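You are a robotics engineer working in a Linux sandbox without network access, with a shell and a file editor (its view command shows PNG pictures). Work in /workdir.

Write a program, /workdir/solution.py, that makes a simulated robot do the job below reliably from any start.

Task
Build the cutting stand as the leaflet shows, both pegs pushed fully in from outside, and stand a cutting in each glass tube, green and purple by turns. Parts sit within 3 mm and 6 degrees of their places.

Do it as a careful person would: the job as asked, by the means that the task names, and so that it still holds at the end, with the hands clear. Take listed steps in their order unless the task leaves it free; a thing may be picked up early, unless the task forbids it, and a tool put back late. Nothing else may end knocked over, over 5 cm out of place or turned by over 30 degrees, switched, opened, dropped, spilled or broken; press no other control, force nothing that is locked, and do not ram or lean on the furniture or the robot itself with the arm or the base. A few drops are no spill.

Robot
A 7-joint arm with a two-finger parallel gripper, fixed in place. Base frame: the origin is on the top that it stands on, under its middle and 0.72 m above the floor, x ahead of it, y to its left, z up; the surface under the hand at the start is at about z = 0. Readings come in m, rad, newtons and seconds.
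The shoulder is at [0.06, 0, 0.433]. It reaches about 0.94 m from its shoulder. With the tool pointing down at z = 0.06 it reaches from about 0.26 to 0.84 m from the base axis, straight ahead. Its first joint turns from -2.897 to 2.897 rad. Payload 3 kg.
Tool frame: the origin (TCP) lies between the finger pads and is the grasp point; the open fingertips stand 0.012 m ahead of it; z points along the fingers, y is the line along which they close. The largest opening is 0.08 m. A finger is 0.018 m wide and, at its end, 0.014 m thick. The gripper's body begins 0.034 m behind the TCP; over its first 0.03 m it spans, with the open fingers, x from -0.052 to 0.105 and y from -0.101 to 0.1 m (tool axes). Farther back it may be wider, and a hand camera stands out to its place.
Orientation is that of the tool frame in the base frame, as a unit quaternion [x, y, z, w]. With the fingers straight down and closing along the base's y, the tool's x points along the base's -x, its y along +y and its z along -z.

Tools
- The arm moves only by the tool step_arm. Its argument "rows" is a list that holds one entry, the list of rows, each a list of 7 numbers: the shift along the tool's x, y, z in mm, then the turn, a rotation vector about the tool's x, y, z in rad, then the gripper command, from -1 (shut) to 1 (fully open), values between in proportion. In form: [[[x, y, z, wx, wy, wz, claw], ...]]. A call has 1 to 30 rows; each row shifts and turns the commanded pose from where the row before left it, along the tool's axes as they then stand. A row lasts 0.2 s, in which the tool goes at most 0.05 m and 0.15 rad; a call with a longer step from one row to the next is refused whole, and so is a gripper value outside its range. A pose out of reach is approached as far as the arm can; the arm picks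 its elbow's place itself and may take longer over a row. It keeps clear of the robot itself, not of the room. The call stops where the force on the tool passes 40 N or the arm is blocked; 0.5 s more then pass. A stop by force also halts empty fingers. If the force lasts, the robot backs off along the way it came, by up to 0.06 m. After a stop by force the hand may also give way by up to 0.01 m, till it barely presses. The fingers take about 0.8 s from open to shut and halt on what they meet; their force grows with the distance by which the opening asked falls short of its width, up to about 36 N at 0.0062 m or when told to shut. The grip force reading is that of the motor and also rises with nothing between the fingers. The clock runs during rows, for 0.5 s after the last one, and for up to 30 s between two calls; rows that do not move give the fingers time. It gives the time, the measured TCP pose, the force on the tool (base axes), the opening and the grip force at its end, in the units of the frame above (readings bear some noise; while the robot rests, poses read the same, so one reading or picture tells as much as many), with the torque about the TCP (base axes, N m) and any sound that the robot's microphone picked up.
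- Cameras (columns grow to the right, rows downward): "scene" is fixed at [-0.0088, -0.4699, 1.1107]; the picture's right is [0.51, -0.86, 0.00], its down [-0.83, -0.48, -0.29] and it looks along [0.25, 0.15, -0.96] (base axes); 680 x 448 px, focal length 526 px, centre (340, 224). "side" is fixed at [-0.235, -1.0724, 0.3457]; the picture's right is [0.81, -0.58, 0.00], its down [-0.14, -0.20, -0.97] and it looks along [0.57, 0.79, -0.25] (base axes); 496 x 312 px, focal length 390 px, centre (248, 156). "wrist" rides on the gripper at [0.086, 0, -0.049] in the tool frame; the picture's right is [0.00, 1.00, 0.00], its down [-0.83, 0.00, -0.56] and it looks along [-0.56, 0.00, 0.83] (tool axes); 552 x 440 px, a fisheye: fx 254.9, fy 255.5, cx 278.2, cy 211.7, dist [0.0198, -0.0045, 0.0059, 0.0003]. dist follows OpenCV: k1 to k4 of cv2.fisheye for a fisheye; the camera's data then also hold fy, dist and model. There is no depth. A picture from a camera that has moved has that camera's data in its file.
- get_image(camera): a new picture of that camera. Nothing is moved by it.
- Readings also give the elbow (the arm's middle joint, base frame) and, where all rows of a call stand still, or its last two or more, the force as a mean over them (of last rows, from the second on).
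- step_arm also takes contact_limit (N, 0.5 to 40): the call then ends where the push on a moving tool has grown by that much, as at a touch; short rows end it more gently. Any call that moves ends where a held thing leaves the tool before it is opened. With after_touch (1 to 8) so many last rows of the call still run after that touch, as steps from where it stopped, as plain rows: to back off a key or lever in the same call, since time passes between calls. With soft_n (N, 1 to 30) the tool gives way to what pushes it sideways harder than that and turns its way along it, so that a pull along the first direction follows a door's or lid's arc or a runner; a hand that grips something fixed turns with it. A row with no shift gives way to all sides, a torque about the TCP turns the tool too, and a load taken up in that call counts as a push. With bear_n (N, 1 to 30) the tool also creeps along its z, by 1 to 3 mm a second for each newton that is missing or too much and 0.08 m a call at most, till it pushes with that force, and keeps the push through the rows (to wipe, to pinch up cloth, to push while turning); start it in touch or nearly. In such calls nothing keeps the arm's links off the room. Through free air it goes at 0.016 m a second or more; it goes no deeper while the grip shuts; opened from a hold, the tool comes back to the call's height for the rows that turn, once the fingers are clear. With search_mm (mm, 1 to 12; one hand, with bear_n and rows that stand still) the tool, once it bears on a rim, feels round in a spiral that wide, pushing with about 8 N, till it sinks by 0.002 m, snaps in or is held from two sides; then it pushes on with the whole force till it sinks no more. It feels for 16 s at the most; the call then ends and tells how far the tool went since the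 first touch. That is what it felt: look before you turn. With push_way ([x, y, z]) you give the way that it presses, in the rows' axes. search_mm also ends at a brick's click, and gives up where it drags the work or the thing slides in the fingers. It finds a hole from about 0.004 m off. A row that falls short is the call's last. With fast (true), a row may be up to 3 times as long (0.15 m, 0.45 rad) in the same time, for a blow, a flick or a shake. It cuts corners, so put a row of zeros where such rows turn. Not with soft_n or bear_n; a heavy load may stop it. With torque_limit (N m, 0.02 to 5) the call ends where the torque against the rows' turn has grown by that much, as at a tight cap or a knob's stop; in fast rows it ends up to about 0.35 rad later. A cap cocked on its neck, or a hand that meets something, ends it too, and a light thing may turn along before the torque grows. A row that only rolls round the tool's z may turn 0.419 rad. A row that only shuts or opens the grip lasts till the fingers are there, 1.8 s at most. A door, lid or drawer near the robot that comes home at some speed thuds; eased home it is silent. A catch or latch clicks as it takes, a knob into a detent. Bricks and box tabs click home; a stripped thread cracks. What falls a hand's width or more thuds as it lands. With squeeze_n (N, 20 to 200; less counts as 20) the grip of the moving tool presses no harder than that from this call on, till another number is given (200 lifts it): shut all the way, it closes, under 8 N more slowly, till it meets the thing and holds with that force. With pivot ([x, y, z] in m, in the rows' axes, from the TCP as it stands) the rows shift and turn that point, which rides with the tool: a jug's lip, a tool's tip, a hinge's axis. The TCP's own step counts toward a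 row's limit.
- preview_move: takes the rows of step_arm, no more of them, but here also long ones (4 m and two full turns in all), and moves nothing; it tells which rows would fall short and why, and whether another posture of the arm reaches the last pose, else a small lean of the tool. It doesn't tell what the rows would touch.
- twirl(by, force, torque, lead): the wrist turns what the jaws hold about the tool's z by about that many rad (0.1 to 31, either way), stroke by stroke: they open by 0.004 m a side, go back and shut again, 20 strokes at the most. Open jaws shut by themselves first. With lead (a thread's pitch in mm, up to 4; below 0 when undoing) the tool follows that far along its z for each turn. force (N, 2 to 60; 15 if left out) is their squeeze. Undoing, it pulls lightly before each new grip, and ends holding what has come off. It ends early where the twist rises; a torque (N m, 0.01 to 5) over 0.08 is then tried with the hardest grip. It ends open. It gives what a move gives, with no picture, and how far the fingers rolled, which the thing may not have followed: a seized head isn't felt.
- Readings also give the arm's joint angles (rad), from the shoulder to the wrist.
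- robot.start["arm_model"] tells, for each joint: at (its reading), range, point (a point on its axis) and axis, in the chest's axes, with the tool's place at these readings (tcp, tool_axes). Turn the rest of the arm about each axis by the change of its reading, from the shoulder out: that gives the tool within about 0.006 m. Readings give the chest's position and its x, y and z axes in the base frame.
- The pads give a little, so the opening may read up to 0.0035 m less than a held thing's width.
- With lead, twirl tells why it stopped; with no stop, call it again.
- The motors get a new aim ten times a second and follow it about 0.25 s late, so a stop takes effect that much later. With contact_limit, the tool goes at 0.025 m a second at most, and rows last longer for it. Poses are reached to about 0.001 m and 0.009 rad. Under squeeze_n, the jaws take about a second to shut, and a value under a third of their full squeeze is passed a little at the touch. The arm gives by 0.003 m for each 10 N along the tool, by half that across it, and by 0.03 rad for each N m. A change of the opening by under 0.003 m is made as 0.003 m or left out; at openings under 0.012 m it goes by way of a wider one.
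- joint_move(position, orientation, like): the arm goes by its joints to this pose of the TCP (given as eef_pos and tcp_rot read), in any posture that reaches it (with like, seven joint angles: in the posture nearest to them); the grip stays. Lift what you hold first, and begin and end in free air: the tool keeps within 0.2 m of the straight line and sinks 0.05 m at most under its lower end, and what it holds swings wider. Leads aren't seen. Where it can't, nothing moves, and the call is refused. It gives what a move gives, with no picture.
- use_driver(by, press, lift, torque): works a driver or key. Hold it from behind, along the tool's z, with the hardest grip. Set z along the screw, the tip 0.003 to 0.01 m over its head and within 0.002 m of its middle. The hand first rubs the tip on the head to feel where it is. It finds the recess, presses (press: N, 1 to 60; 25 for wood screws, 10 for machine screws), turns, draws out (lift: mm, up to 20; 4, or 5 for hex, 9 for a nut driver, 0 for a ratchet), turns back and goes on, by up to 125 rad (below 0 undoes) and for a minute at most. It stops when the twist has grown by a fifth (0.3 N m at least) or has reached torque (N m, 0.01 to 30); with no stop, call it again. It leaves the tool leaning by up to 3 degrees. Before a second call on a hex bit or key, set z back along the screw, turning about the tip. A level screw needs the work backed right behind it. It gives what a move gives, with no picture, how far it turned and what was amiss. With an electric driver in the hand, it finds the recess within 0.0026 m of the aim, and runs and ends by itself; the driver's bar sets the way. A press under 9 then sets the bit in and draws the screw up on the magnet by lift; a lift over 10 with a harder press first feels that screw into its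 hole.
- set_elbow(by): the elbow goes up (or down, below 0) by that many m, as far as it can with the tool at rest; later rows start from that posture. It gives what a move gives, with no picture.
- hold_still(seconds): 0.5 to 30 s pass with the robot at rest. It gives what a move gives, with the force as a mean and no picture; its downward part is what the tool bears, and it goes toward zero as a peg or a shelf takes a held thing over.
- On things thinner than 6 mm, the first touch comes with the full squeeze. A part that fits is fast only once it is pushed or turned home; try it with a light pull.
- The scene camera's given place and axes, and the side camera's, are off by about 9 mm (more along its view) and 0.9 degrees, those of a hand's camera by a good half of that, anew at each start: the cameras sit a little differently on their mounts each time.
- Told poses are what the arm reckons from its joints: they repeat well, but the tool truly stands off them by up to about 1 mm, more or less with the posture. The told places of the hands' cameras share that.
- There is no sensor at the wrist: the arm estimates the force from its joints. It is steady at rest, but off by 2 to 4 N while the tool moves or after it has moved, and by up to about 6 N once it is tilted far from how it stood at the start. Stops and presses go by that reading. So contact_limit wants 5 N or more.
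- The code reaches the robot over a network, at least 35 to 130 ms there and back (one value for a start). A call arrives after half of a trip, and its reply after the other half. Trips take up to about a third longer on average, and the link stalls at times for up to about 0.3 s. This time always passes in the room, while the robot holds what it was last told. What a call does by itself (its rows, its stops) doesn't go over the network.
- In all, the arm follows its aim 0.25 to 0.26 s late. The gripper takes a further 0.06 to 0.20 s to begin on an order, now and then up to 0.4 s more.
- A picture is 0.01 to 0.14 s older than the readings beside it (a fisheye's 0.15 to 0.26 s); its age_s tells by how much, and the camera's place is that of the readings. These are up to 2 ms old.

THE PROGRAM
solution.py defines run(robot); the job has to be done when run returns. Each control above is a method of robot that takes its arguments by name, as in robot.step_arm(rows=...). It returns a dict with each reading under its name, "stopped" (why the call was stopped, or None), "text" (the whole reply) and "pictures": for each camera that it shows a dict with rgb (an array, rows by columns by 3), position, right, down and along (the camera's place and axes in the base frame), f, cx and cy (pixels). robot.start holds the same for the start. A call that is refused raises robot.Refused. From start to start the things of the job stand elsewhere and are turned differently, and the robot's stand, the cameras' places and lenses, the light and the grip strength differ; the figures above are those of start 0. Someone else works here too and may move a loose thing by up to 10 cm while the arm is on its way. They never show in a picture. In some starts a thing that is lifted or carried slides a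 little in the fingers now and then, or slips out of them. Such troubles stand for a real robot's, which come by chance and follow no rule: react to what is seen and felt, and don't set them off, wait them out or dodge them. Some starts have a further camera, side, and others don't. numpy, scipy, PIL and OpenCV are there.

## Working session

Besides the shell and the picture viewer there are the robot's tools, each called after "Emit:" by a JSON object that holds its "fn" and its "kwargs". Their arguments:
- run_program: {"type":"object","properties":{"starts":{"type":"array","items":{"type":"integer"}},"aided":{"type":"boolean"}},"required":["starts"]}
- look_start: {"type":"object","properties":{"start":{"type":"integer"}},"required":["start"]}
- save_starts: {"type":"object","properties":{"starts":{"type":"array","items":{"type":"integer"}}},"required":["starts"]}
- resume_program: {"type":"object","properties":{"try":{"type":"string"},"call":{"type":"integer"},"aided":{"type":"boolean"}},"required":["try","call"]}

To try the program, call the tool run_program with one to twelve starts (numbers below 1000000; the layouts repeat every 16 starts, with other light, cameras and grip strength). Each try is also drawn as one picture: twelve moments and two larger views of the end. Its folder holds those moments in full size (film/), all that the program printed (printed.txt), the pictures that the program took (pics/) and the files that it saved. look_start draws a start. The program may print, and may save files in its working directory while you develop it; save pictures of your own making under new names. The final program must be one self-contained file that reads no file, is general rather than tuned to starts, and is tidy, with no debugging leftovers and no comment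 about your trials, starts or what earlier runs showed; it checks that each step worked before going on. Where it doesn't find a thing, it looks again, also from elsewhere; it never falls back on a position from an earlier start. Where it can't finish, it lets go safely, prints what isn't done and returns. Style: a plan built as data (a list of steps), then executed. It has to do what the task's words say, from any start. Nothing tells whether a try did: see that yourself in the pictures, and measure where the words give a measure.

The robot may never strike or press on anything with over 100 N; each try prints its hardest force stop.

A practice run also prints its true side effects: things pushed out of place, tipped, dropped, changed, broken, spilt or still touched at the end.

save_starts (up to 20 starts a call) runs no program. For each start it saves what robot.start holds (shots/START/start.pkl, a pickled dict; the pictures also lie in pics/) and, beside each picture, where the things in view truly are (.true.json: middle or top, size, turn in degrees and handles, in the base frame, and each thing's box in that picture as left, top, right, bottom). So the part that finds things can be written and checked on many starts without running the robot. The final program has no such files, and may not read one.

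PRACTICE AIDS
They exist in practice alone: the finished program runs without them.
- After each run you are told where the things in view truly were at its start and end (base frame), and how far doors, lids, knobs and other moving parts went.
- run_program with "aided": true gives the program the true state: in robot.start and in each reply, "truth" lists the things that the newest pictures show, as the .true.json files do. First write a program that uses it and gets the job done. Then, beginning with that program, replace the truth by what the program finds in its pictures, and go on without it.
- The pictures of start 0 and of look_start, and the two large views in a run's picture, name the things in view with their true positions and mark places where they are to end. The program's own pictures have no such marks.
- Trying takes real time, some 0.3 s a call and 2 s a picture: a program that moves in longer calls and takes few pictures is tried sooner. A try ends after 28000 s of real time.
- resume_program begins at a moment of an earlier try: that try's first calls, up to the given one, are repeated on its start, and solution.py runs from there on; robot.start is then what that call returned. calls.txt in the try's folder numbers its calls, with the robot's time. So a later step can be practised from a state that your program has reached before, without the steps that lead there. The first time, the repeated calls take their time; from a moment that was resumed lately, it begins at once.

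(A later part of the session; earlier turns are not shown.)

View /workdir/v/sc0.png

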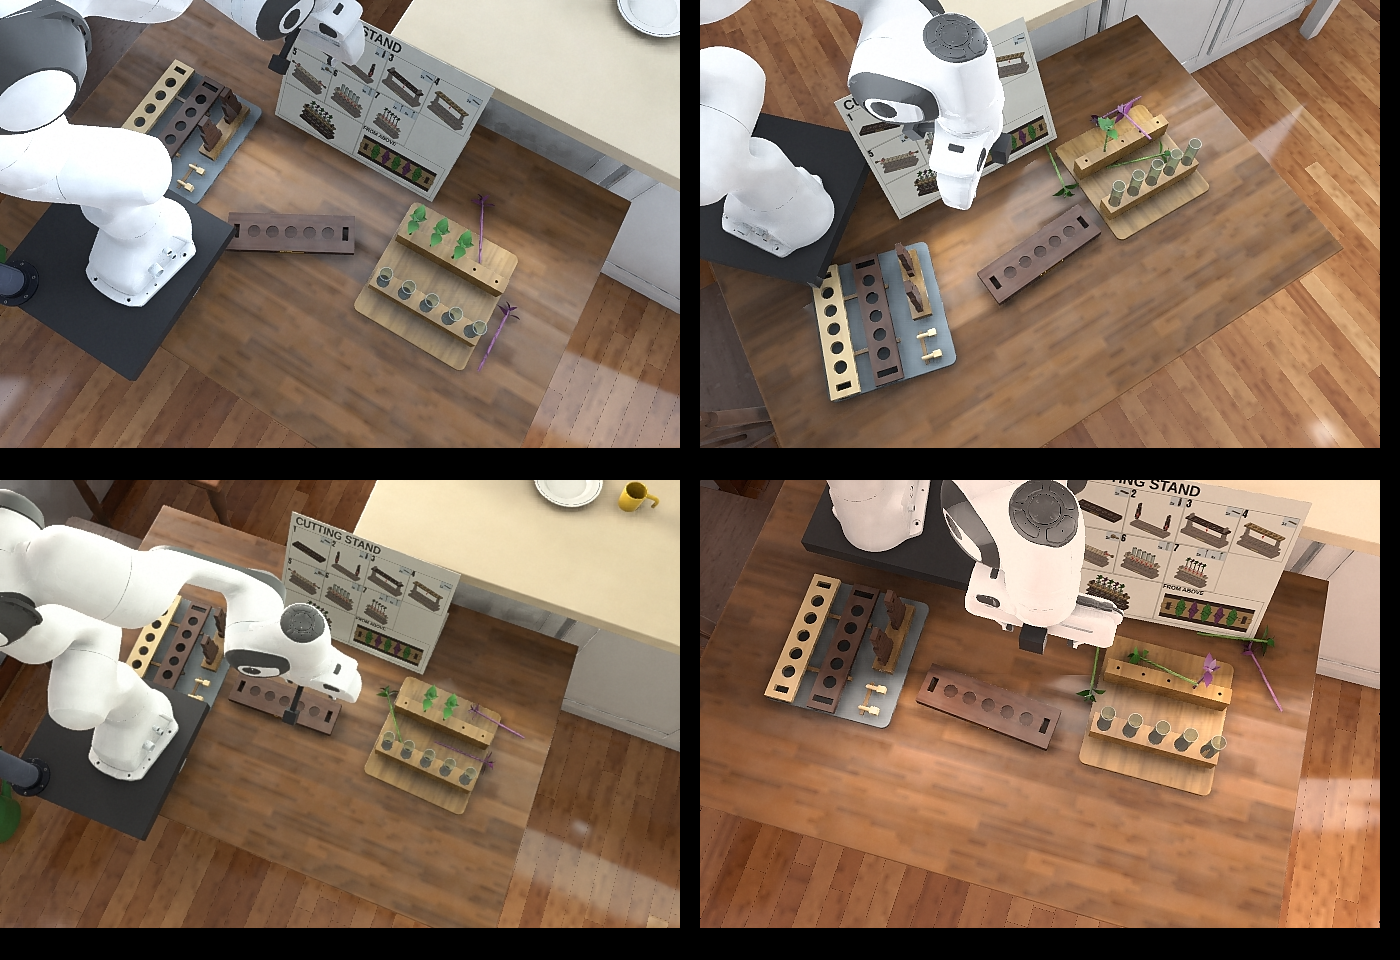

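View /workdir/v/sc1.png

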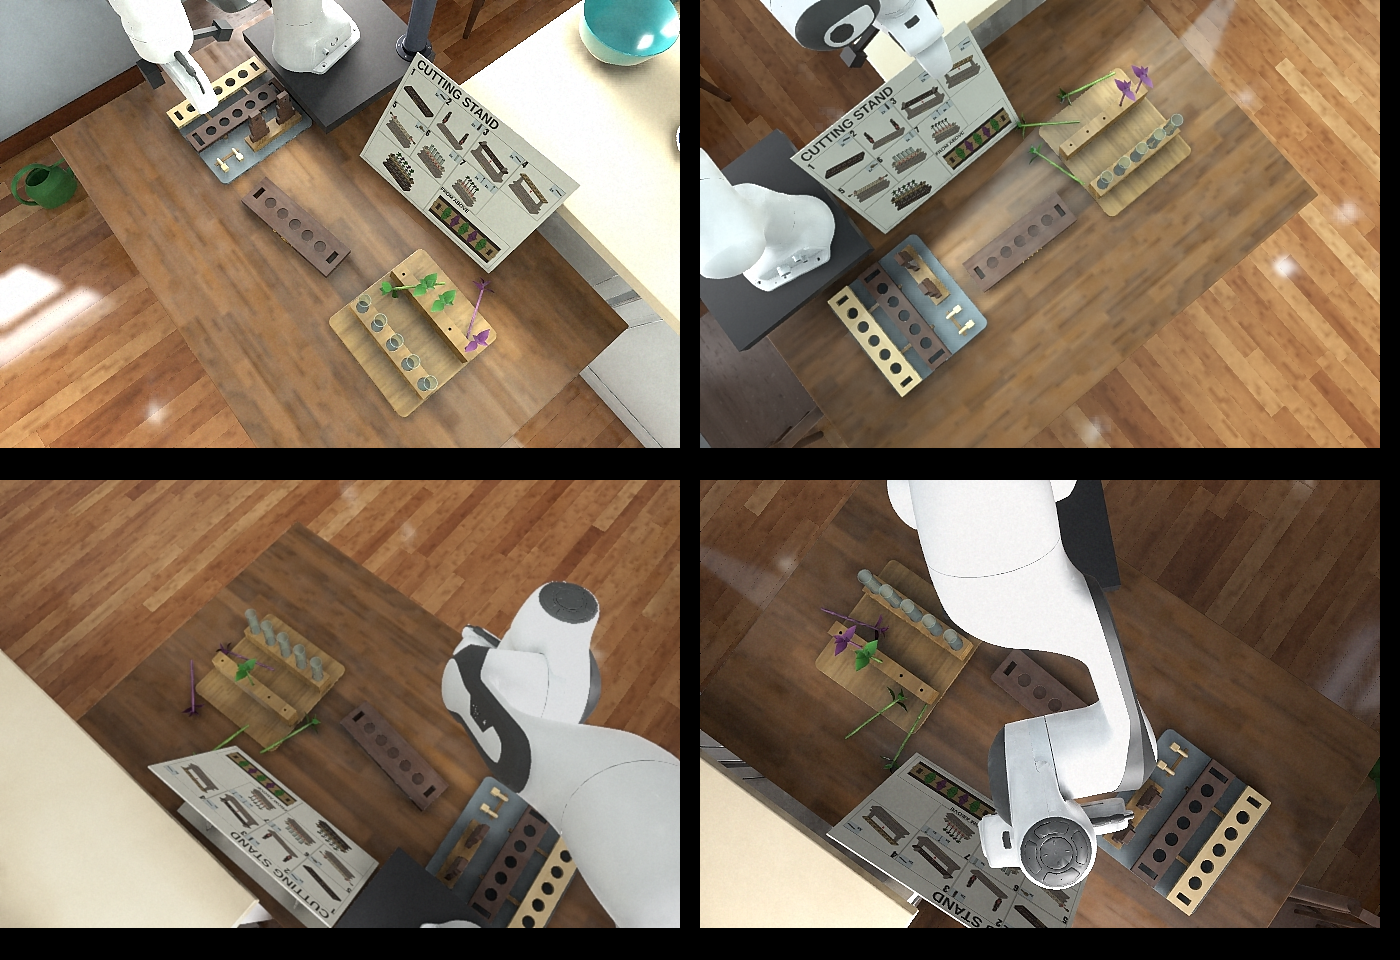

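View /workdir/v/sc2.png

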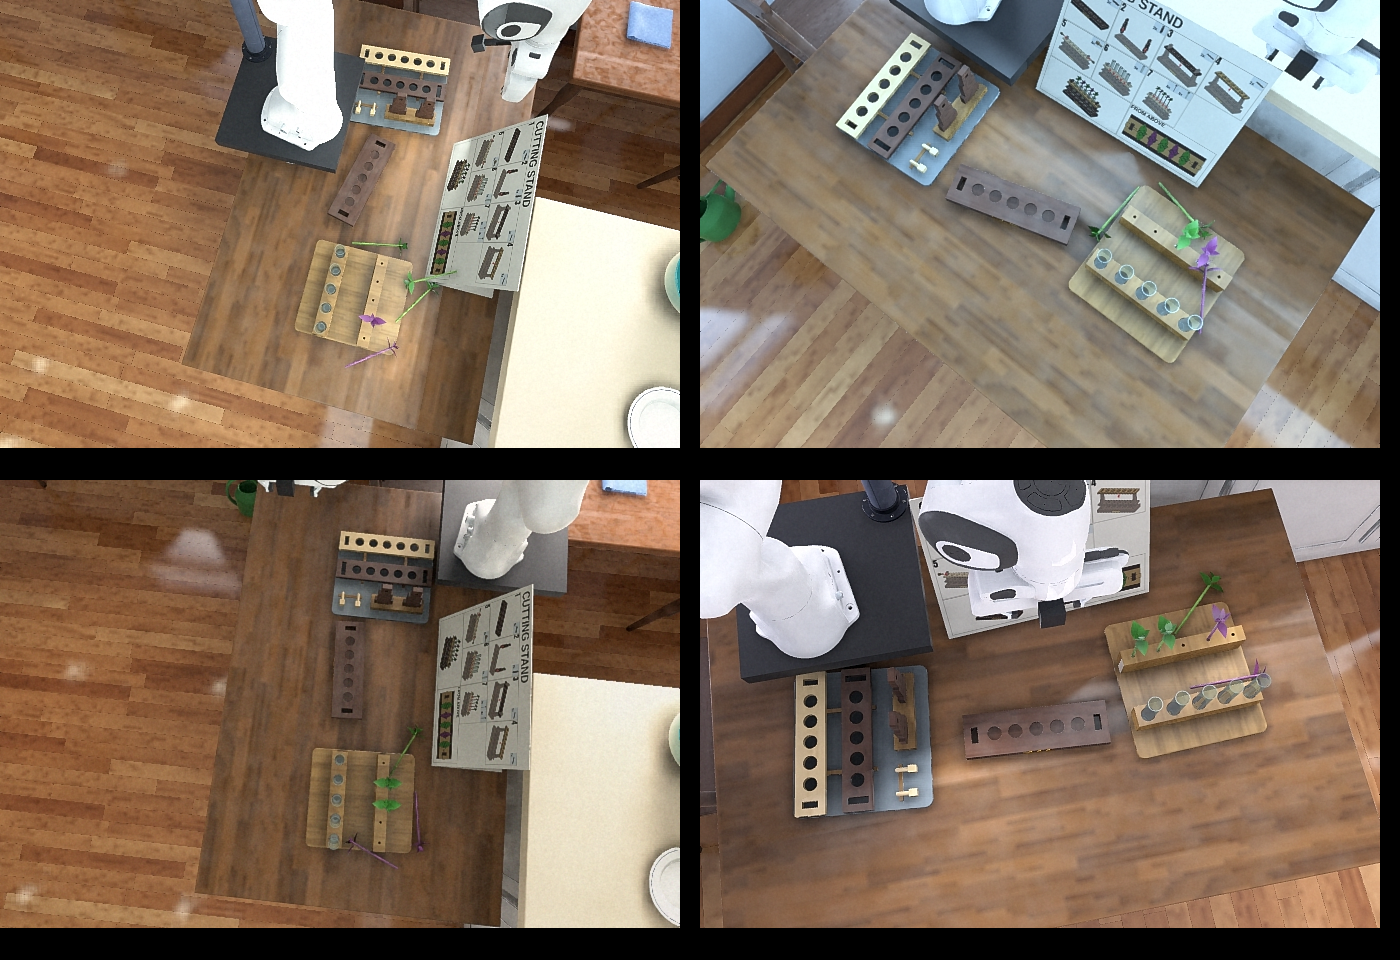

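View /workdir/v/sc3.png

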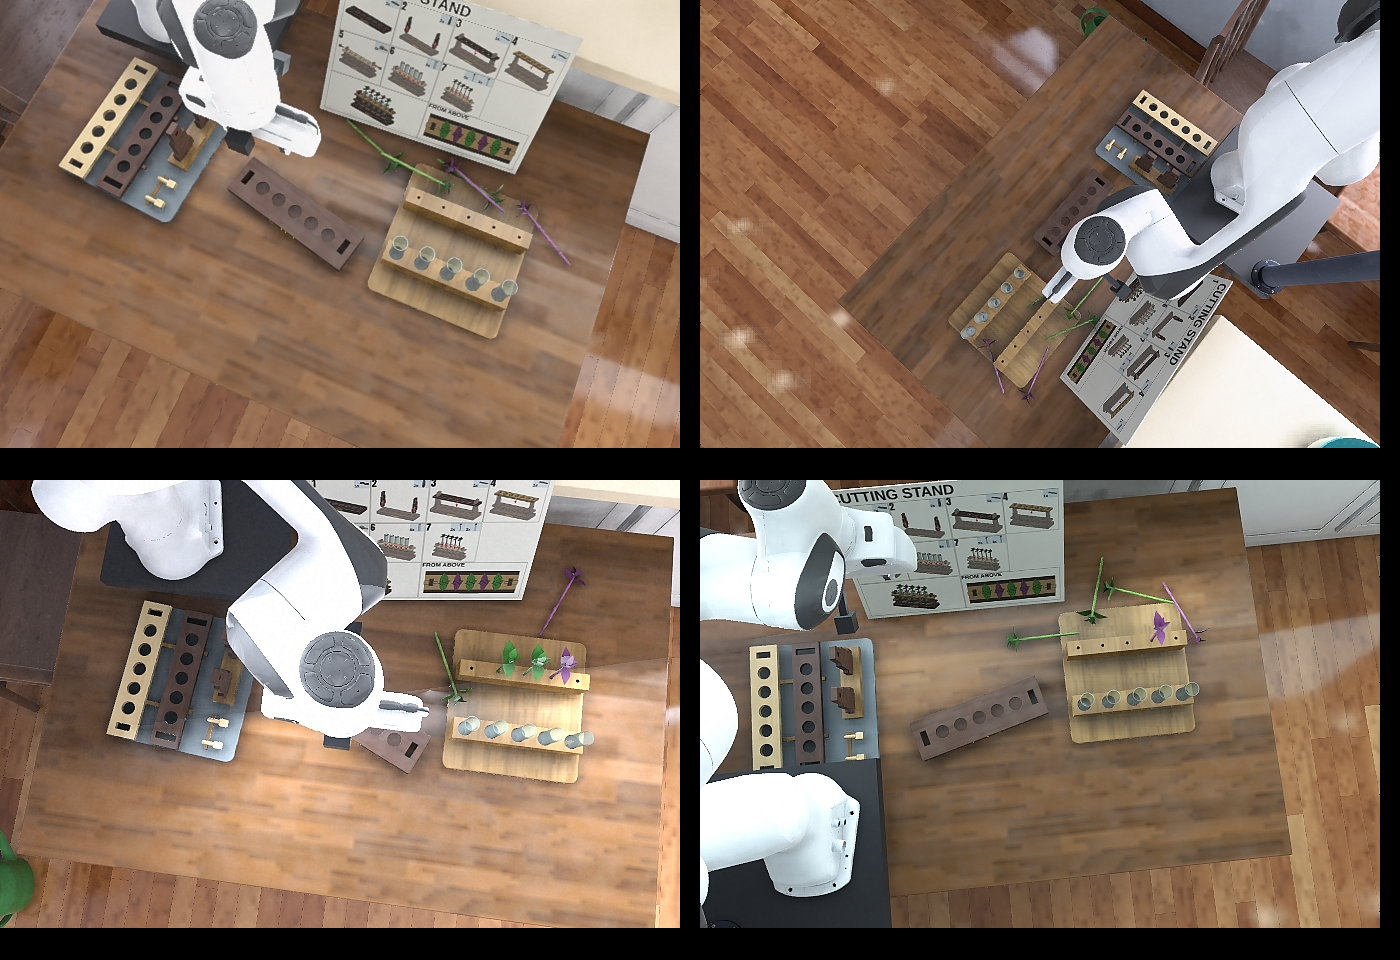

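```bash
cd /workdir; python3 -c "
from PIL import Image
for k in range(2):
    W=Image.new('RGB',(1500,960))
    for i in range(9 if k==0 else 7):
        im=Image.open(f'shots/{k*9+i}/pics/000_side.png')
        W.paste(im,((i%3)*500,(i//3)*320))
    W.save(f'v/sd{k}.png')
"
```

```text
(no output)
```

View /workdir/v/sd0.png

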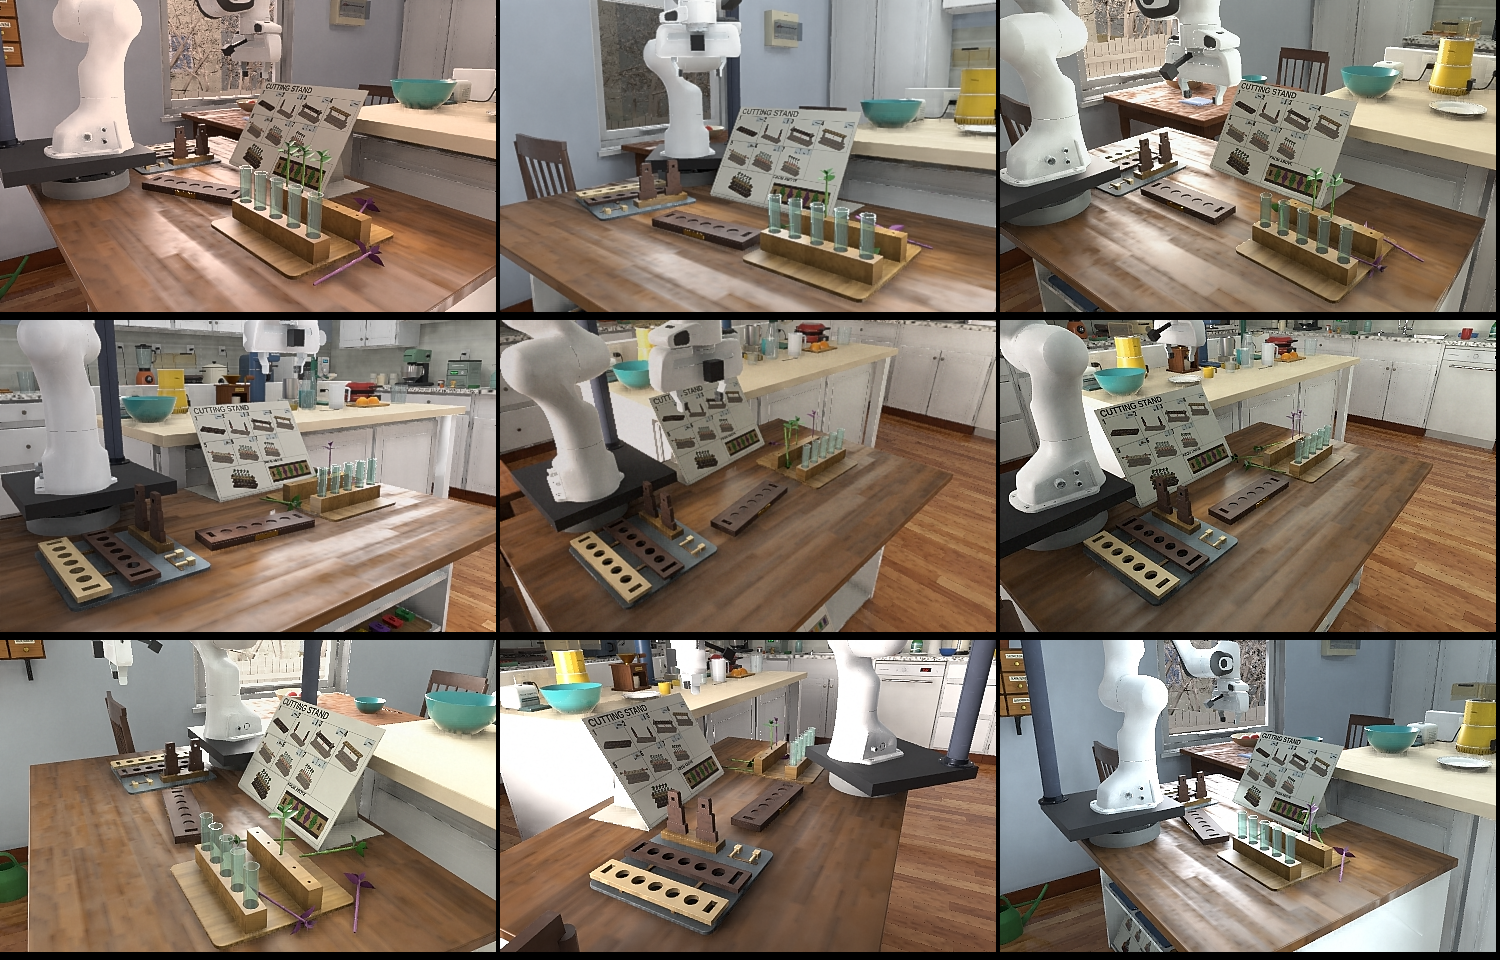

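```bash
cd /workdir; cat > util.py <<'EOF'
import numpy as np, pickle, json, cv2
from PIL import Image
def load(s): return pickle.load(open(f'/workdir/shots/{s}/start.pkl','rb'))
def truth(s):
    seen={}
    for c in ['scene','side','wrist']:
        try: t=json.load(open(f'/workdir/shots/{s}/pics/000_{c}.true.json'))
        except Exception: continue
        for th in t['things']: seen[(th['name'],tuple(th['centre']))]=th
    return [seen[k] for k in sorted(seen)]
def Rc(p): return np.array([p['right'],p['down'],p['along']],float)
def ray(p,uv):
    uv=np.asarray(uv,float)
    x=(uv[...,0]-p['cx'])/p['f']; y=(uv[...,1]-p['cy'])/p.get('fy',p['f'])
    if p.get('model')=='fisheye':
        td=np.hypot(x,y); k=p['dist']; t=td.copy()
        for _ in range(10): t=td/(1+k[0]*t**2+k[1]*t**4+k[2]*t**6+k[3]*t**8)
        s=np.sin(t)/np.maximum(td,1e-9); d=np.stack([x*s,y*s,np.cos(t)],-1)
    else:
        d=np.stack([x,y,np.ones_like(x)],-1); d/=np.linalg.norm(d,axis=-1,keepdims=True)
    return d@Rc(p)
def proj(p,P):
    c=(np.asarray(P,float)-p['position'])@Rc(p).T
    if p.get('model')=='fisheye':
        r=np.hypot(c[...,0],c[...,1]); t=np.arctan2(r,c[...,2]); k=p['dist']
        s=t*(1+k[0]*t**2+k[1]*t**4+k[2]*t**6+k[3]*t**8)/np.maximum(r,1e-9)
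    else: s=1/c[...,2]
    return np.stack([p['cx']+p['f']*c[...,0]*s,p['cy']+p.get('fy',p['f'])*c[...,1]*s],-1)
def onz(p,uv,z):
    d=ray(p,uv); o=np.asarray(p['position']); return o+d*((z-o[2])/d[...,2])[...,None]
def tri(obs):
    A=np.zeros((3,3));b=np.zeros(3)
    for p,uv in obs:
        d=ray(p,uv);M=np.eye(3)-np.outer(d,d);A+=M;b+=M@np.asarray(p['position'])
    return np.linalg.solve(A,b)
EOF
python3 -c "
from util import *
np.set_printoptions(precision=3,suppress=True)
s=load(0)['pictures']
for a,b in [((275,118),(230,163)),((447,200),(325,203)),((494,87),(362,92)),((236,229),(155,153))]:
    print(tri([(s['scene'],a),(s['side'],b)]))
print(onz(s['scene'],[(236,229),(135,375)],0.1))
for k in range(16):
    s=load(k); print(k,[ (c,p['position'],p['f'],p['cx'],p['cy'],p.get('fy'),p.get('dist')) for c,p in s['pictures'].items() if c!='side'])
    print('   ',s['joint angles'], s['arm_model']['range'][0], s['arm_model']['point'][0])
"
```

```text
[ 0.429 -0.041  0.01 ]
[ 0.439 -0.47   0.008]
[ 0.575 -0.445  0.264]
[ 0.14  -0.141  0.106]
[[ 0.142 -0.14   0.1  ]
 [-0.187 -0.135  0.1  ]]
0 [('scene', array([-0.009, -0.47 ,  1.111]), 525.9, 340.0, 224.0, None, None), ('wrist', array([ 0.382, -0.124,  0.347]), 254.9, 278.2, 211.7, 255.5, array([ 0.02 , -0.004,  0.006,  0.   ]))]
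    [0.45, -0.187, -0.764, 2.615, -0.202, 0.674, -0.145] [-2.86234, 2.86234] [0.06, 0.0, 0.0]
1 [('scene', array([ 0.644, -0.332,  1.117]), 537.7, 340.0, 224.0, None, None), ('wrist', array([0.368, 0.064, 0.421]), 254.9, 278.2, 211.7, 255.5, array([ 0.02 , -0.004,  0.006,  0.   ]))]
    [0.136, -0.374, 0.024, 2.627, 0.01, 0.887, 0.152] [-2.86234, 2.86234] [0.06, 0.0, 0.0]
2 [('scene', array([-0.182, -0.612,  1.489]), 615.4, 340.0, 224.0, None, None), ('wrist', array([ 0.121, -0.386,  0.369]), 254.9, 278.2, 211.7, 255.5, array([ 0.02 , -0.004,  0.006,  0.   ]))]
    [-1.21, -0.234, 0.0, 2.646, 0.0, 0.73, -1.211] [-2.86234, 2.86234] [0.06, 0.0, 0.0]
3 [('scene', array([0.669, 0.505, 1.167]), 607.6, 340.0, 224.0, None, None), ('wrist', array([0.237, 0.408, 0.423]), 254.9, 278.2, 211.7, 255.5, array([ 0.02 , -0.004,  0.006,  0.   ]))]
    [0.941, -0.112, 0.059, 2.354, 0.009, 0.897, 0.993] [-2.86234, 2.86234] [0.06, 0.0, 0.0]
4 [('scene', array([0.509, 0.71 , 1.116]), 496.6, 340.0, 224.0, None, None), ('wrist', array([0.305, 0.139, 0.436]), 254.9, 278.2, 211.7, 255.5, array([ 0.02 , -0.004,  0.006,  0.   ]))]
    [0.38, -0.539, 0.016, 2.721, 0.01, 0.962, 0.389] [-2.86234, 2.86234] [0.06, 0.0, 0.0]
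5 [('scene', array([ 0.384, -0.416,  1.145]), 486.5, 340.0, 224.0, None, None), ('wrist', array([0.389, 0.026, 0.427]), 254.9, 278.2, 211.7, 255.5, array([ 0.02 , -0.004,  0.006,  0.   ]))]
    [0.016, -0.328, 0.047, 2.569, 0.019, 0.902, 0.047] [-2.86234, 2.86234] [0.06, 0.0, 0.0]
6 [('scene', array([-0.004,  0.224,  1.144]), 509.3, 340.0, 224.0, None, None), ('wrist', array([0.335, 0.24 , 0.395]), 254.9, 278.2, 211.7, 255.5, array([ 0.02 , -0.004,  0.006,  0.   ]))]
    [0.552, -0.22, 0.033, 2.555, 0.01, 0.806, 0.578] [-2.86234, 2.86234] [0.06, 0.0, 0.0]
7 [('scene', array([0.446, 0.024, 1.155]), 565.7, 340.0, 224.0, None, None), ('wrist', array([0.447, 0.011, 0.379]), 254.9, 278.2, 211.7, 255.5, array([ 0.02 , -0.004,  0.006,  0.   ]))]
    [0.045, -0.073, -0.019, 2.443, -0.003, 0.771, 0.026] [-2.86234, 2.86234] [0.06, 0.0, 0.0]
8 [('scene', array([ 0.262, -0.471,  1.124]), 398.9, 340.0, 224.0, None, None), ('wrist', array([0.406, 0.122, 0.363]), 254.9, 278.2, 211.7, 255.5, array([ 0.02 , -0.004,  0.006,  0.   ]))]
    [0.239, -0.11, 0.038, 2.536, 0.007, 0.716, 0.272] [-2.86234, 2.86234] [0.06, 0.0, 0.0]
9 [('scene', array([0.54 , 0.608, 1.082]), 527.0, 340.0, 224.0, None, None), ('wrist', array([-0.186,  0.665,  0.314]), 254.9, 278.2, 211.7, 255.5, array([ 0.02 , -0.004,  0.006,  0.   ]))]
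    [2.068, 0.616, -0.307, 1.655, 0.222, 0.904, 1.677] [-2.86234, 2.86234] [0.06, 0.0, 0.0]
10 [('scene', array([ 0.684, -0.344,  1.157]), 424.4, 340.0, 224.0, None, None), ('wrist', array([ 0.02 , -0.503,  0.407]), 254.9, 278.2, 211.7, 255.5, array([ 0.02 , -0.004,  0.006,  0.   ]))]
    [-1.477, -0.03, -0.003, 2.309, -0.002, 0.864, -1.48] [-2.86234, 2.86234] [0.06, 0.0, 0.0]
11 [('scene', array([0.58 , 0.324, 1.151]), 615.4, 340.0, 224.0, None, None), ('wrist', array([0.14 , 0.41 , 0.423]), 254.9, 278.2, 211.7, 255.5, array([ 0.02 , -0.004,  0.006,  0.   ]))]
    [1.157, -0.243, 0.031, 2.498, 0.01, 0.887, 1.182] [-2.86234, 2.86234] [0.06, 0.0, 0.0]
12 [('scene', array([0.62 , 0.589, 1.133]), 597.0, 340.0, 224.0, None, None), ('wrist', array([0.222, 0.327, 0.339]), 254.9, 278.2, 211.7, 255.5, array([ 0.02 , -0.004,  0.006,  0.   ]))]
    [0.883, -0.166, 0.04, 2.677, 0.01, 0.63, 0.915] [-2.86234, 2.86234] [0.06, 0.0, 0.0]
13 [('scene', array([0.245, 0.623, 1.161]), 405.8, 340.0, 224.0, None, None), ('wrist', array([0.155, 0.498, 0.383]), 254.9, 278.2, 211.7, 255.5, array([ 0.02 , -0.004,  0.006,  0.   ]))]
    [1.199, 0.07, 0.023, 2.255, -0.003, 0.817, 1.222] [-2.86234, 2.86234] [0.06, 0.0, 0.0]
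14 [('scene', array([0.498, 0.391, 1.193]), 615.4, 340.0, 224.0, None, None), ('wrist', array([0.297, 0.371, 0.436]), 254.9, 278.2, 211.7, 255.5, array([ 0.02 , -0.004,  0.006,  0.   ]))]
    [1.218, -0.122, -0.358, 2.327, -0.054, 0.93, 0.894] [-2.86234, 2.86234] [0.06, 0.0, 0.0]
15 [('scene', array([ 0.084, -0.424,  1.187]), 568.4, 340.0, 224.0, None, None), ('wrist', array([ 0.326, -0.188,  0.395]), 254.9, 278.2, 211.7, 255.5, array([ 0.02 , -0.004,  0.006,  0.   ]))]
    [0.129, -0.398, -0.634, 2.649, -0.309, 0.845, -0.255] [-2.86234, 2.86234] [0.06, 0.0, 0.0]
```

```bash
cd /workdir; cat > lib0.py <<'EOF'
import numpy as np, pickle
from scipy.spatial.transform import Rotation as Rot
np.set_printoptions(precision=4,suppress=True,linewidth=160)
def unit(v):
    v=np.asarray(v,float); return v/np.linalg.norm(v)
def frame(z,x):
    z=unit(z); x=unit(np.asarray(x,float)-z*np.dot(x,z)); return np.column_stack([x,np.cross(z,x),z])
def down(yaw):
    return frame([0,0,-1],[np.cos(yaw),np.sin(yaw),0])
CAM_P=np.array([0.086,0,-0.049]); CAM_R=np.array([[0,1,0],[-.827,0,-.562],[-.562,0,.827]])
def cam_pose(C,T,xhint):
    a=unit(np.asarray(T,float)-C); d=unit(-np.asarray(xhint,float)+a*np.dot(xhint,a)); r=np.cross(d,a)
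    R=np.array([r,d,a]).T@CAM_R
    R=Rot.from_matrix(R).as_matrix()
    return np.asarray(C)-R@CAM_P,R
class Arm:
    def __init__(s,robot):
        s.r=robot; s.take(robot.start); s.g=s.last['width']/0.04-1; s.g=min(1,s.g); s.n=0
    def take(s,o):
        s.last=o; s.p=np.array(o['eef_pos']); s.R=Rot.from_quat(o['tcp_rot']).as_matrix(); return o
    def rows(s,p0,R0,p,R,g,v=0.04,w=0.12):
        rv=Rot.from_matrix(R0.T@R).as_rotvec(); n=int(max(1,np.ceil(np.linalg.norm(p-p0)/v),np.ceil(np.linalg.norm(rv)/w)))
        out=[];Rk=R0
        for k in range(n):
            out.append([*(Rk.T@(p-p0)/n*1000),*(rv/n),g]); Rk=Rk@Rot.from_rotvec(rv/n).as_matrix()
        return [[float(x) for x in r] for r in out]
    def go(s,p,R=None,g=None,v=0.04,w=0.12,still=0,**kw):
        if R is None:R=s.R
        if g is not None:s.g=g
        rows=s.rows(s.p,s.R,np.asarray(p,float),R,s.g,v,w)+[[0,0,0,0,0,0,float(s.g)]]*still
        for i in range(0,len(rows),30):
            o=s.take(s.r.step_arm(rows=[rows[i:i+30]],**kw))
            if o['stopped']: print('stopped',o['stopped']); break
        print('go',np.asarray(p),'err mm',(s.p-p)*1000,'deg',np.degrees(Rot.from_matrix(s.R@R.T).as_rotvec()),'F',o['force'],'w',o['width'],'q',o['joint angles'],'t',o['time_s'])
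        return o
    def grip(s,g,n=5,**kw):
        s.g=g; o=s.take(s.r.step_arm(rows=[[[0,0,0,0,0,0,float(g)]]*n],**kw)); print('grip',g,o['width'],o['grasp_force'],o['force'],o['stopped']); return o
    def pic(s,name,cam='wrist'):
        o=s.r.get_image(camera=cam); p=o['pictures'][cam]
        pickle.dump(dict(pic=p,obs={k:v for k,v in o.items() if k!='pictures'}),open(f'{name}.pkl','wb')); return p
EOF
cat lib0.py > solution.py; cat >> solution.py <<'EOF'
def run(robot):
    a=Arm(robot)
    o=a.go([0.33,-0.12,0.33],down(np.pi)); print(o['text']); print(o.keys())
    n=np.array([-.866,0,.5]); u=np.array([.5,0,.866]); c=np.array([0.505,-0.25,0.137])
    k=0
    for dy,du,d in [(0,0,0.25),(0.15,0.05,0.15),(0.05,0.05,0.15),(-0.05,0.05,0.15),(-0.15,0.05,0.15),(-0.12,-0.01,0.15),(0.0,-0.01,0.15),(0.12,-0.01,0.15)]:
        T=c+np.array([0,dy,0])+u*du
        p,R=cam_pose(T+n*d,T,[-1,0,0]); a.go(p,R,still=1); a.pic(f'leaf{k}'); k+=1
    a.go([0.35,-0.1,0.3],down(np.pi))
    # ends, pegs, rails
    for C,T,x in [([0.34,-0.08,0.17],[0.34,0.046,0.07],[0,-1,0]),([0.25,-0.06,0.17],[0.21,0.048,0.015],[0,-1,0]),([0.3,0.1,0.26],[0.3,0.16,0.02],[0,-1,0]),([0.2,0.046,0.2],[0.32,0.046,0.08],[-1,0,0])]:
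        p,R=cam_pose(np.array(C),T,x); a.go([p[0],p[1],0.3],R); a.go(p,R,still=1); a.pic(f'part{k}'); k+=1
    a.go([0.33,-0.1,0.3],down(np.pi))
    for C,T,x in [([0.2,-0.23,0.2],[0.23,-0.22,0.02],[-1,0,0]),([0.27,-0.38,0.26],[0.27,-0.5,0.06],[0,1,0]),([0.12,-0.54,0.22],[0.27,-0.54,0.06],[-1,0,0])]:
        p,R=cam_pose(np.array(C),T,x); a.go([p[0],p[1],0.3],R); a.go(p,R,still=1); a.pic(f'part{k}'); k+=1
    print(robot.start.get('truth'))
EOF
```

```text
(no output)
```

Emit:
{"fn": "run_program", "kwargs": {"starts": [0], "aided": true}}

```text
start 0: the program ran to its end; ended at 42 s after 40 calls; force stops 0; side effects: none; picture: runs/002_start0/film.png
truly, at the start (base frame, m): cutting stand base middle [0.212, -0.216, 0.011], turned -61.0 degrees; stand end middle [0.382, 0.046, 0.067], turned -90.0 degrees; cross peg middle [0.185, 0.048, 0.015], turned 119.0 degrees; stand end middle [0.302, 0.046, 0.067], turned -90.0 degrees; cross peg middle [0.23, 0.048, 0.015], turned 119.0 degrees; lower rail middle [0.298, 0.136, 0.02], turned 0.0 degrees; top rail middle [0.298, 0.223, 0.02], turned 0.0 degrees; glass tube middle [0.215, -0.44, 0.066], turned -90.0 degrees; mint cutting middle [0.332, -0.44, 0.086], turned -90.0 degrees; glass tube middle [0.215, -0.49, 0.066], turned -90.0 degrees; inch plant cutting middle [0.436, -0.568, 0.013], turned -71.0 degrees; glass tube middle [0.215, -0.54, 0.066], turned -90.0 degrees; mint cutting middle [0.332, -0.49, 0.086], turned -90.0 degrees; glass tube middle [0.215, -0.59, 0.066], turned -90.0 degrees; inch plant cutting middle [0.24, -0.696, 0.008], turned 79.0 degrees; glass tube middle [0.215, -0.64, 0.066], turned -90.0 degrees
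truly, at the end (base frame, m): cutting stand base middle [0.212, -0.216, 0.011], turned -61.0 degrees; stand end middle [0.382, 0.046, 0.067], turned -90.0 degrees; cross peg middle [0.185, 0.048, 0.015], turned 119.0 degrees; stand end middle [0.302, 0.046, 0.067], turned -90.0 degrees; cross peg middle [0.23, 0.048, 0.015], turned 119.0 degrees; lower rail middle [0.298, 0.136, 0.02], turned 0.0 degrees; top rail middle [0.298, 0.223, 0.02], turned 0.0 degrees; glass tube middle [0.215, -0.44, 0.066], turned -90.0 degrees; mint cutting middle [0.332, -0.44, 0.086], turned -90.0 degrees; glass tube middle [0.215, -0.49, 0.066], turned -90.0 degrees; inch plant cutting middle [0.436, -0.568, 0.013], turned -71.0 degrees; glass tube middle [0.215, -0.54, 0.066], turned -90.0 degrees; mint cutting middle [0.332, -0.49, 0.086], turned -90.0 degrees; glass tube middle [0.215, -0.59, 0.066], turned -90.0 degrees; inch plant cutting middle [0.24, -0.696, 0.008], turned 79.0 degrees; glass tube middle [0.215, -0.64, 0.066], turned -90.0 degrees
 -1.688] t 40.5
go [ 0.2126 -0.54    0.185 ] err mm [ 0.0218  0.7    -0.3819] deg [0.1053 0.0069 0.1232] F [0.1, -0.7, 0.2] w 0.0799 q [-0.656, 0.553, -0.646, 2.147, 0.836, 0.658, -1.925] t 41.9
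[{'name': 'cutting stand base', 'centre': [0.212, -0.216, 0.011], 'size': [0.276, 0.084, 0.022], 'yaw': -61.0, 'tilt': 0, 'foot_top_z': [0.0, 0.022]}, {'name': 'stand end', 'centre': [0.382, 0.046, 0.067], 'size': [0.012, 0.052, 0.119], 'yaw': -90.0, 'tilt': 0, 'foot_top_z': [0.008, 0.127]}, {'name': 'cross peg', 'centre': [0.185, 0.048, 0.015], 'size': [0.014, 0.014, 0.04], 'yaw': 119.0, 'tilt': 90, 'foot_top_z': [0.008, 0.022]}, {'name': 'stand end', 'centre': [0.302, 0.046, 0.067], 'size': [0.012, 0.052, 0.119], 'yaw': -90.0, 'tilt': 0, 'foot_top_z': [0.008, 0.127]}, {'name': 'cross peg', 'centre': [0.23, 0.048, 0.015], 'size': [0.014, 0.014, 0.04], 'yaw': 119.0, 'tilt': 90, 'foot_top_z': [0.008, 0.022]}, {'name': 'lower rail', 'centre': [0.298, 0.136, 0.02], 'size': [0.276, 0.056, 0.01], 'yaw': 0.0, 'tilt': 0, 'foot_top_z': [0.015, 0.025]}, {'name': 'top rail', 'centre': [0.298, 0.223, 0.02], 'size': [0.276, 0.056, 0.01], 'yaw': 0.0, 'tilt': 0, 'foot_top_z': [0.015, 0.025]}, {'name': 'glass tube', 'centre': [0.215, -0.44, 0.066], 'size': [0.025, 0.024, 0.115], 'yaw': -90.0, 'tilt': 0, 'foot_top_z': [0.008, 0.123]}, {'name': 'mint cutting', 'centre': [0.332, -0.44, 0.086], 'size': [0.034, 0.069, 0.157], 'yaw': -90.0, 'tilt': 1, 'foot_top_z': [0.007, 0.166]}, {'name': 'glass tube', 'centre': [0.215, -0.49, 0.066], 'size': [0.025, 0.024, 0.115], 'yaw': -90.0, 'tilt': 0, 'foot_top_z': [0.008, 0.123]}, {'name': 'inch plant cutting', 'centre': [0.436, -0.568, 0.013], 'size': [0.034, 0.069, 0.157], 'yaw': -71.0, 'tilt': 88, 'foot_top_z': [-0.016, 0.041]}, {'name': 'glass tube', 'centre': [0.215, -0.54, 0.066], 'size': [0.025, 0.024, 0.115], 'yaw': -90.0, 'tilt': 0, 'foot_top_z': [0.008, 0.123]}, {'name': 'mint cutting', 'centre': [0.332, -0.49, 0.086], 'size': [0.034, 0.069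, 0.157], 'yaw': -90.0, 'tilt': 1, 'foot_top_z': [0.007, 0.166]}, {'name': 'glass tube', 'centre': [0.215, -0.59, 0.066], 'size': [0.025, 0.024, 0.115], 'yaw': -90.0, 'tilt': 0, 'foot_top_z': [0.008, 0.123]}, {'name': 'inch plant cutting', 'centre': [0.24, -0.696, 0.008], 'size': [0.034, 0.069, 0.157], 'yaw': 79.0, 'tilt': 86, 'foot_top_z': [-0.026, 0.043]}, {'name': 'glass tube', 'centre': [0.215, -0.64, 0.066], 'size': [0.025, 0.024, 0.115], 'yaw': -90.0, 'tilt': 0, 'foot_top_z': [0.008, 0.123]}]
```

```bash
cd /workdir; ls runs/002_start0 runs/002_start0/*/; head -c 6000 runs/002_start0/printed.txt; head -5 runs/002_start0/calls.txt | cut -c1-300; python3 -c "
import pickle,glob
from PIL import Image
d='runs/002_start0/'
def sheet(names,out,cols=2):
    W=Image.new('RGB',(552*cols,440*((len(names)+cols-1)//cols)))
    for i,n in enumerate(names):
        im=Image.fromarray(pickle.load(open(d+n+'.pkl','rb'))['pic']['rgb']).rotate(180)
        W.paste(im,((i%cols)*552,(i//cols)*440))
    W.save(out)
sheet([f'leaf{k}' for k in [0,1,2,3,4,5,6,7]],'v/a.png',3)
sheet([f'part{k}' for k in range(8,15)],'v/b.png',3)
"
```

```text
runs/002_start0:
calls.txt
film
film.png
leaf0.pkl
leaf1.pkl
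leaf2.pkl
leaf3.pkl
leaf4.pkl
leaf5.pkl
leaf6.pkl
leaf7.pkl
part10.pkl
part11.pkl
part12.pkl
part13.pkl
part14.pkl
part8.pkl
part9.pkl
pics
printed.txt
solution.py

runs/002_start0/film/:
00_0s.png
01_5s.png
02_5s.png
03_11s.png
04_16s.png
05_22s.png
06_22s.png
07_30s.png
08_36s.png
09_42s.png
10_42s.png
11_42s.png

runs/002_start0/pics/:
000_scene.json
000_scene.png
000_side.json
000_side.png
000_wrist.json
000_wrist.png
003_wrist.json
003_wrist.png
006_wrist.json
006_wrist.png
008_wrist.json
008_wrist.png
010_wrist.json
010_wrist.png
012_wrist.json
012_wrist.png
015_wrist.json
015_wrist.png
017_wrist.json
017_wrist.png
019_wrist.json
019_wrist.png
024_wrist.json
024_wrist.png
028_wrist.json
028_wrist.png
031_wrist.json
031_wrist.png
034_wrist.json
034_wrist.png
039_wrist.json
039_wrist.png
043_wrist.json
043_wrist.png
047_wrist.json
047_wrist.png
go [ 0.33 -0.12  0.33] err mm [-0.3 -0.1  0.1] deg [-0.2292 -0.2292  0.    ] F [0.3, -0.8, -0.4] w 0.0799 q [0.087, -0.784, -0.595, 2.957, -0.517, 0.937, -0.037] t 1.4
time_s: 1.4
eef_pos: [0.3297, -0.1201, 0.3301]
tcp_rot: [0.0, 1.0, -0.002, 0.002]
force: [0.3, -0.8, -0.4]
ft_torque: [0.09, 0.19, -0.07]
width: 0.0799
grasp_force: 0.2
joint angles: [0.087, -0.784, -0.595, 2.957, -0.517, 0.937, -0.037]
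elbow: [-0.1102, -0.061, 0.705]
joints allow a turn about the tool's z of: [3.316, -4.189]
chest position: [0.0001, 0.0001, 0.4328]
chest axes: [[1.0, 0.0, 0.0], [0.0, 1.0, 0.0], [0.0, 0.0, 1.0]]
dict_keys(['stopped', 'text', 'time_s', 'eef_pos', 'tcp_rot', 'force', 'ft_torque', 'width', 'grasp_force', 'joint angles', 'elbow', "joints allow a turn about the tool's z of", 'chest position', 'chest axes', 'truth', 'pictures'])
go [ 0.3873 -0.25    0.2553] err mm [ 0.0462  0.3    -0.3153] deg [0.2235 0.2581 0.0512] F [-1.2, -1.7, -0.5] w 0.0799 q [0.595, -0.38, -1.517, 2.868, -0.443, 0.037, -0.525] t 3.1
go [ 0.4989 -0.1     0.2486] err mm [ 0.1462 -0.4    -0.1153] deg [ 0.     -0.2144  0.    ] F [-1.2, -1.0, -0.7] w 0.0799 q [1.653, -0.141, -1.936, 2.815, -0.028, -0.157, -0.288] t 5.0
go [ 0.4989 -0.2     0.2486] err mm [-0.4538  0.2    -0.5153] deg [-0.1629  0.2581  0.1979] F [-0.9, -1.0, -0.7] w 0.0799 q [1.496, -0.264, -2.03, 2.695, -0.138, -0.049, -0.459] t 6.6
go [ 0.4989 -0.3     0.2486] err mm [ 0.2462  0.     -0.0153] deg [ 0.3863  0.1464 -0.1467] F [-0.1, -0.8, 0.1] w 0.0799 q [1.438, -0.394, -2.14, 2.512, -0.138, 0.086, -0.653] t 8.0
go [ 0.4989 -0.4     0.2486] err mm [-0.9538  0.      0.2847] deg [ 0.0256 -0.2144 -0.1117] F [-0.4, -2.2, -0.6] w 0.0799 q [1.429, -0.538, -2.246, 2.279, -0.211, 0.23, -0.749] t 9.6
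go [ 0.4689 -0.37    0.1967] err mm [0.5462 0.1    0.6447] deg [-0.1117 -0.2144 -0.0256] F [-0.7, -1.4, -0.2] w 0.0799 q [1.484, -0.571, -2.351, 2.4, -0.269, 0.061, -0.738] t 10.8
go [ 0.4689 -0.25    0.1967] err mm [-0.4538  0.     -0.3553] deg [-0.3002  0.2581  0.284 ] F [-0.9, -2.0, -0.5] w 0.0799 q [1.665, -0.405, -2.368, 2.662, -0.209, -0.145, -0.585] t 12.3
go [ 0.4689 -0.13    0.1967] err mm [ 0.1462 -0.3     0.3447] deg [-0.0256 -0.2144  0.1117] F [-0.7, -1.0, -0.1] w 0.0799 q [2.002, -0.298, -2.391, 2.84, 0.024, -0.333, -0.482] t 13.9
go [ 0.35 -0.1   0.3 ] err mm [ 0.8 -0.3  0.1] deg [-0.1146  0.     -0.3438] F [0.2, -0.8, -0.8] w 0.0799 q [0.389, -0.738, -0.867, 2.934, -0.728, 0.885, 0.192] t 16.3
go [0.34   0.0167 0.3   ] err mm [0.6    0.5956 0.9   ] deg [0.4423 0.0312 0.3324] F [0.0, -1.6, -1.1] w 0.0799 q [0.775, -1.093, -1.168, 2.995, -0.803, 0.991, -1.093] t 19.7
go [0.34   0.0167 0.1489] err mm [-0.1    -0.1044 93.0009] deg [0.4548 0.2281 0.1168] F [0.3, 0.0, -1.6] w 0.0799 q [0.836, -0.799, -1.332, 3.03, -0.838, 0.67, -1.171] t 20.9
go [0.2377 0.0258 0.3   ] err mm [102.1161  -9.1351 -58.1   ] deg [ 17.9236 -14.1064  -2.1936] F [0.3, 0.0, -1.7] w 0.0799 q [0.836, -0.799, -1.332, 3.032, -0.84, 0.67, -1.171] t 21.8
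go [0.2377 0.0258 0.1223] err mm [102.1161  -9.2351 119.6247] deg [ 17.9236 -14.1064  -2.1936] F [0.3, 0.1, -1.6] w 0.0799 q [0.836, -0.799, -1.332, 3.032, -0.84, 0.67, -1.171] t 22.6
go [0.3    0.1638 0.3   ] err mm [  39.8    -147.2404  -58.1   ] deg [37.9812  0.2582  0.0379] F [0.4, 0.1, -1.7] w 0.0799 q [0.836, -0.799, -1.332, 3.032, -0.84, 0.67, -1.171] t 23.4
go [0.3    0.1638 0.1844] err mm [  39.8    -147.1404   57.5399] deg [37.9812  0.2582  0.0379] F [0.3, 0.0, -1.6] w 0.0799 q [0.836, -0.799, -1.332, 3.032, -0.84, 0.67, -1.171] t 24.1
go [0.2937 0.046  0.3   ] err mm [ 46.1409 -29.3    -58.1   ] deg [ 5.6965 -5.328  89.9808] F [0.3, 0.0, -1.7] w 0.0799 q [0.836, -0.799, -1.332, 3.032, -0.84, 0.67, -1.171] t 25.0
go [0.2937 0.046  0.168 ] err mm [ 46.1409 -29.3     73.9151] deg [ 5.6965 -5.328  89.9808] F [0.2, 0.0, -1.7] w 0.0799 q [0.836, -0.799, -1.332, 3.032, -0.84, 0.67, -1.171] t 25.8
go [ 0.33 -0.1   0.3 ] err mm [ 10.2 115.8 -58.1] deg [ 13.5001 -13.118   88.3875] F [-0.5, 0.8, -1.7] w 0.0799 q [0.833, -0.789, -1.319, 3.032, -0.841, 0.665, -1.147] t 26.6
go [ 0.2576 -0.2255  0.3   ] err mm [-1.0851  0.2344 -1.4   ] deg [ 0.5755 -0.0164 -0.0028] F [1.0, 1.0, -2.1] w 0.0799 q [0.244, -0.56, -0.995, 2.721, -0.67, 1.292, -0.22] t 30.0
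go [ 0.2576 -0.2255  0.1196] err mm [ 0.6149 -0.7656 -0.0196] deg [-0.0983 -0.1568  0.1406] F [0.6, 0.7, -1.4] w 0.0799 q [0.23, 0.445, -0.805, 2.752, 0.271, 0.485, -0.864] t 32.2
go [ 0.27   -0.4631  0.3   ] err mm [-1.3     0.4979  0.2   ] deg [ 0.0869 -0.0764 -0.1642] F [0.7, -0.1, -0.6] w 0.0799 q [0.168, 0.4, -1.34, 2.286, 0.539, 0.892, 0.038] t 35.6
go [ 0.27   -0.4631  0.2062] err mm [-0.1    -0.4021 -0.2251] deg [-0.0751 -0.0764 -0.1642] F [-1.0, -0.6, -0.6] w 0.0799 q [-0.12, 0.56, -0.995, 2.283, 0.77, 0.744, -0.112] t 37.0
go [ 0.2126 -0.54    0.3   ] err mm [ 0.4218 -0.1     0.3   ] deg [-0.2375  0.2354  0.0964] F [0.0, -1.1, -1.9] w 0.0799 q [-0.511, 0.293, -0.831, 2.169, 0.517, 0.798, -1.688] t 40.5
go [ 0.2126 -0.54    0.185 ] err mm [ 0.0218  0.7    -0.3819] deg [0.1053 0.0069 0.1232] F [0.1, -0.7, 0.2] w 0.0799 q [-0.656, 0.553, -0.646, 2.147, 0.836, 0.658, -1.925] t 41.9
[{'name': 'cutting stand base', 'centre': [0.212, -0.216, 0.011], 'size': [0.276, 0.084, 0.022], 'yaw': -61.0, 'tilt': 0, 'foot_top_z': [0.0, 0.022]}, {'name': 'stand end', 'centre': [0.382, 0.046, 0.067], 'size': [0.012, 0.052, 0.119], 'yaw': -90.0, 'tilt': 0, 'foot_top_z': [0.008, 0.127]}, {'name': 'cross peg', 'centre': [0.185, 0.048, 0.015], 'size': [0.014, 0.014, 0.04], 'yaw': 119.0, 'tilt': 90, 'foot_top_z': [0.008, 0.022]}, {'name': 'stand end', 'centre': [0.302, 0.046, 0.067], 'size': [0.012, 0.052, 0.119], 'yaw': -90.0, 'tilt': 0, 'foot_top_z': [0.008, 0.127]}, {'name': 'cross peg', 'centre': [0.23, 0.048, 0.015], 'size': [0.014, 0.014, 0.04], 'yaw': 119.0, 'tilt': 90, 'foot_top_z': [0.008, 0.022]}, {'name': 'lower rail', 'centre': [0.298, 0.136, 0.02], 'size': [0.276, 0.056, 0.01], 'yaw': 0.0, 'tilt': 0, 'foot1 1.4 s step_arm
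2 3.1 s step_arm
3 3.2 s get_image
4 5.0 s step_arm
5 5.1 s get_image
```

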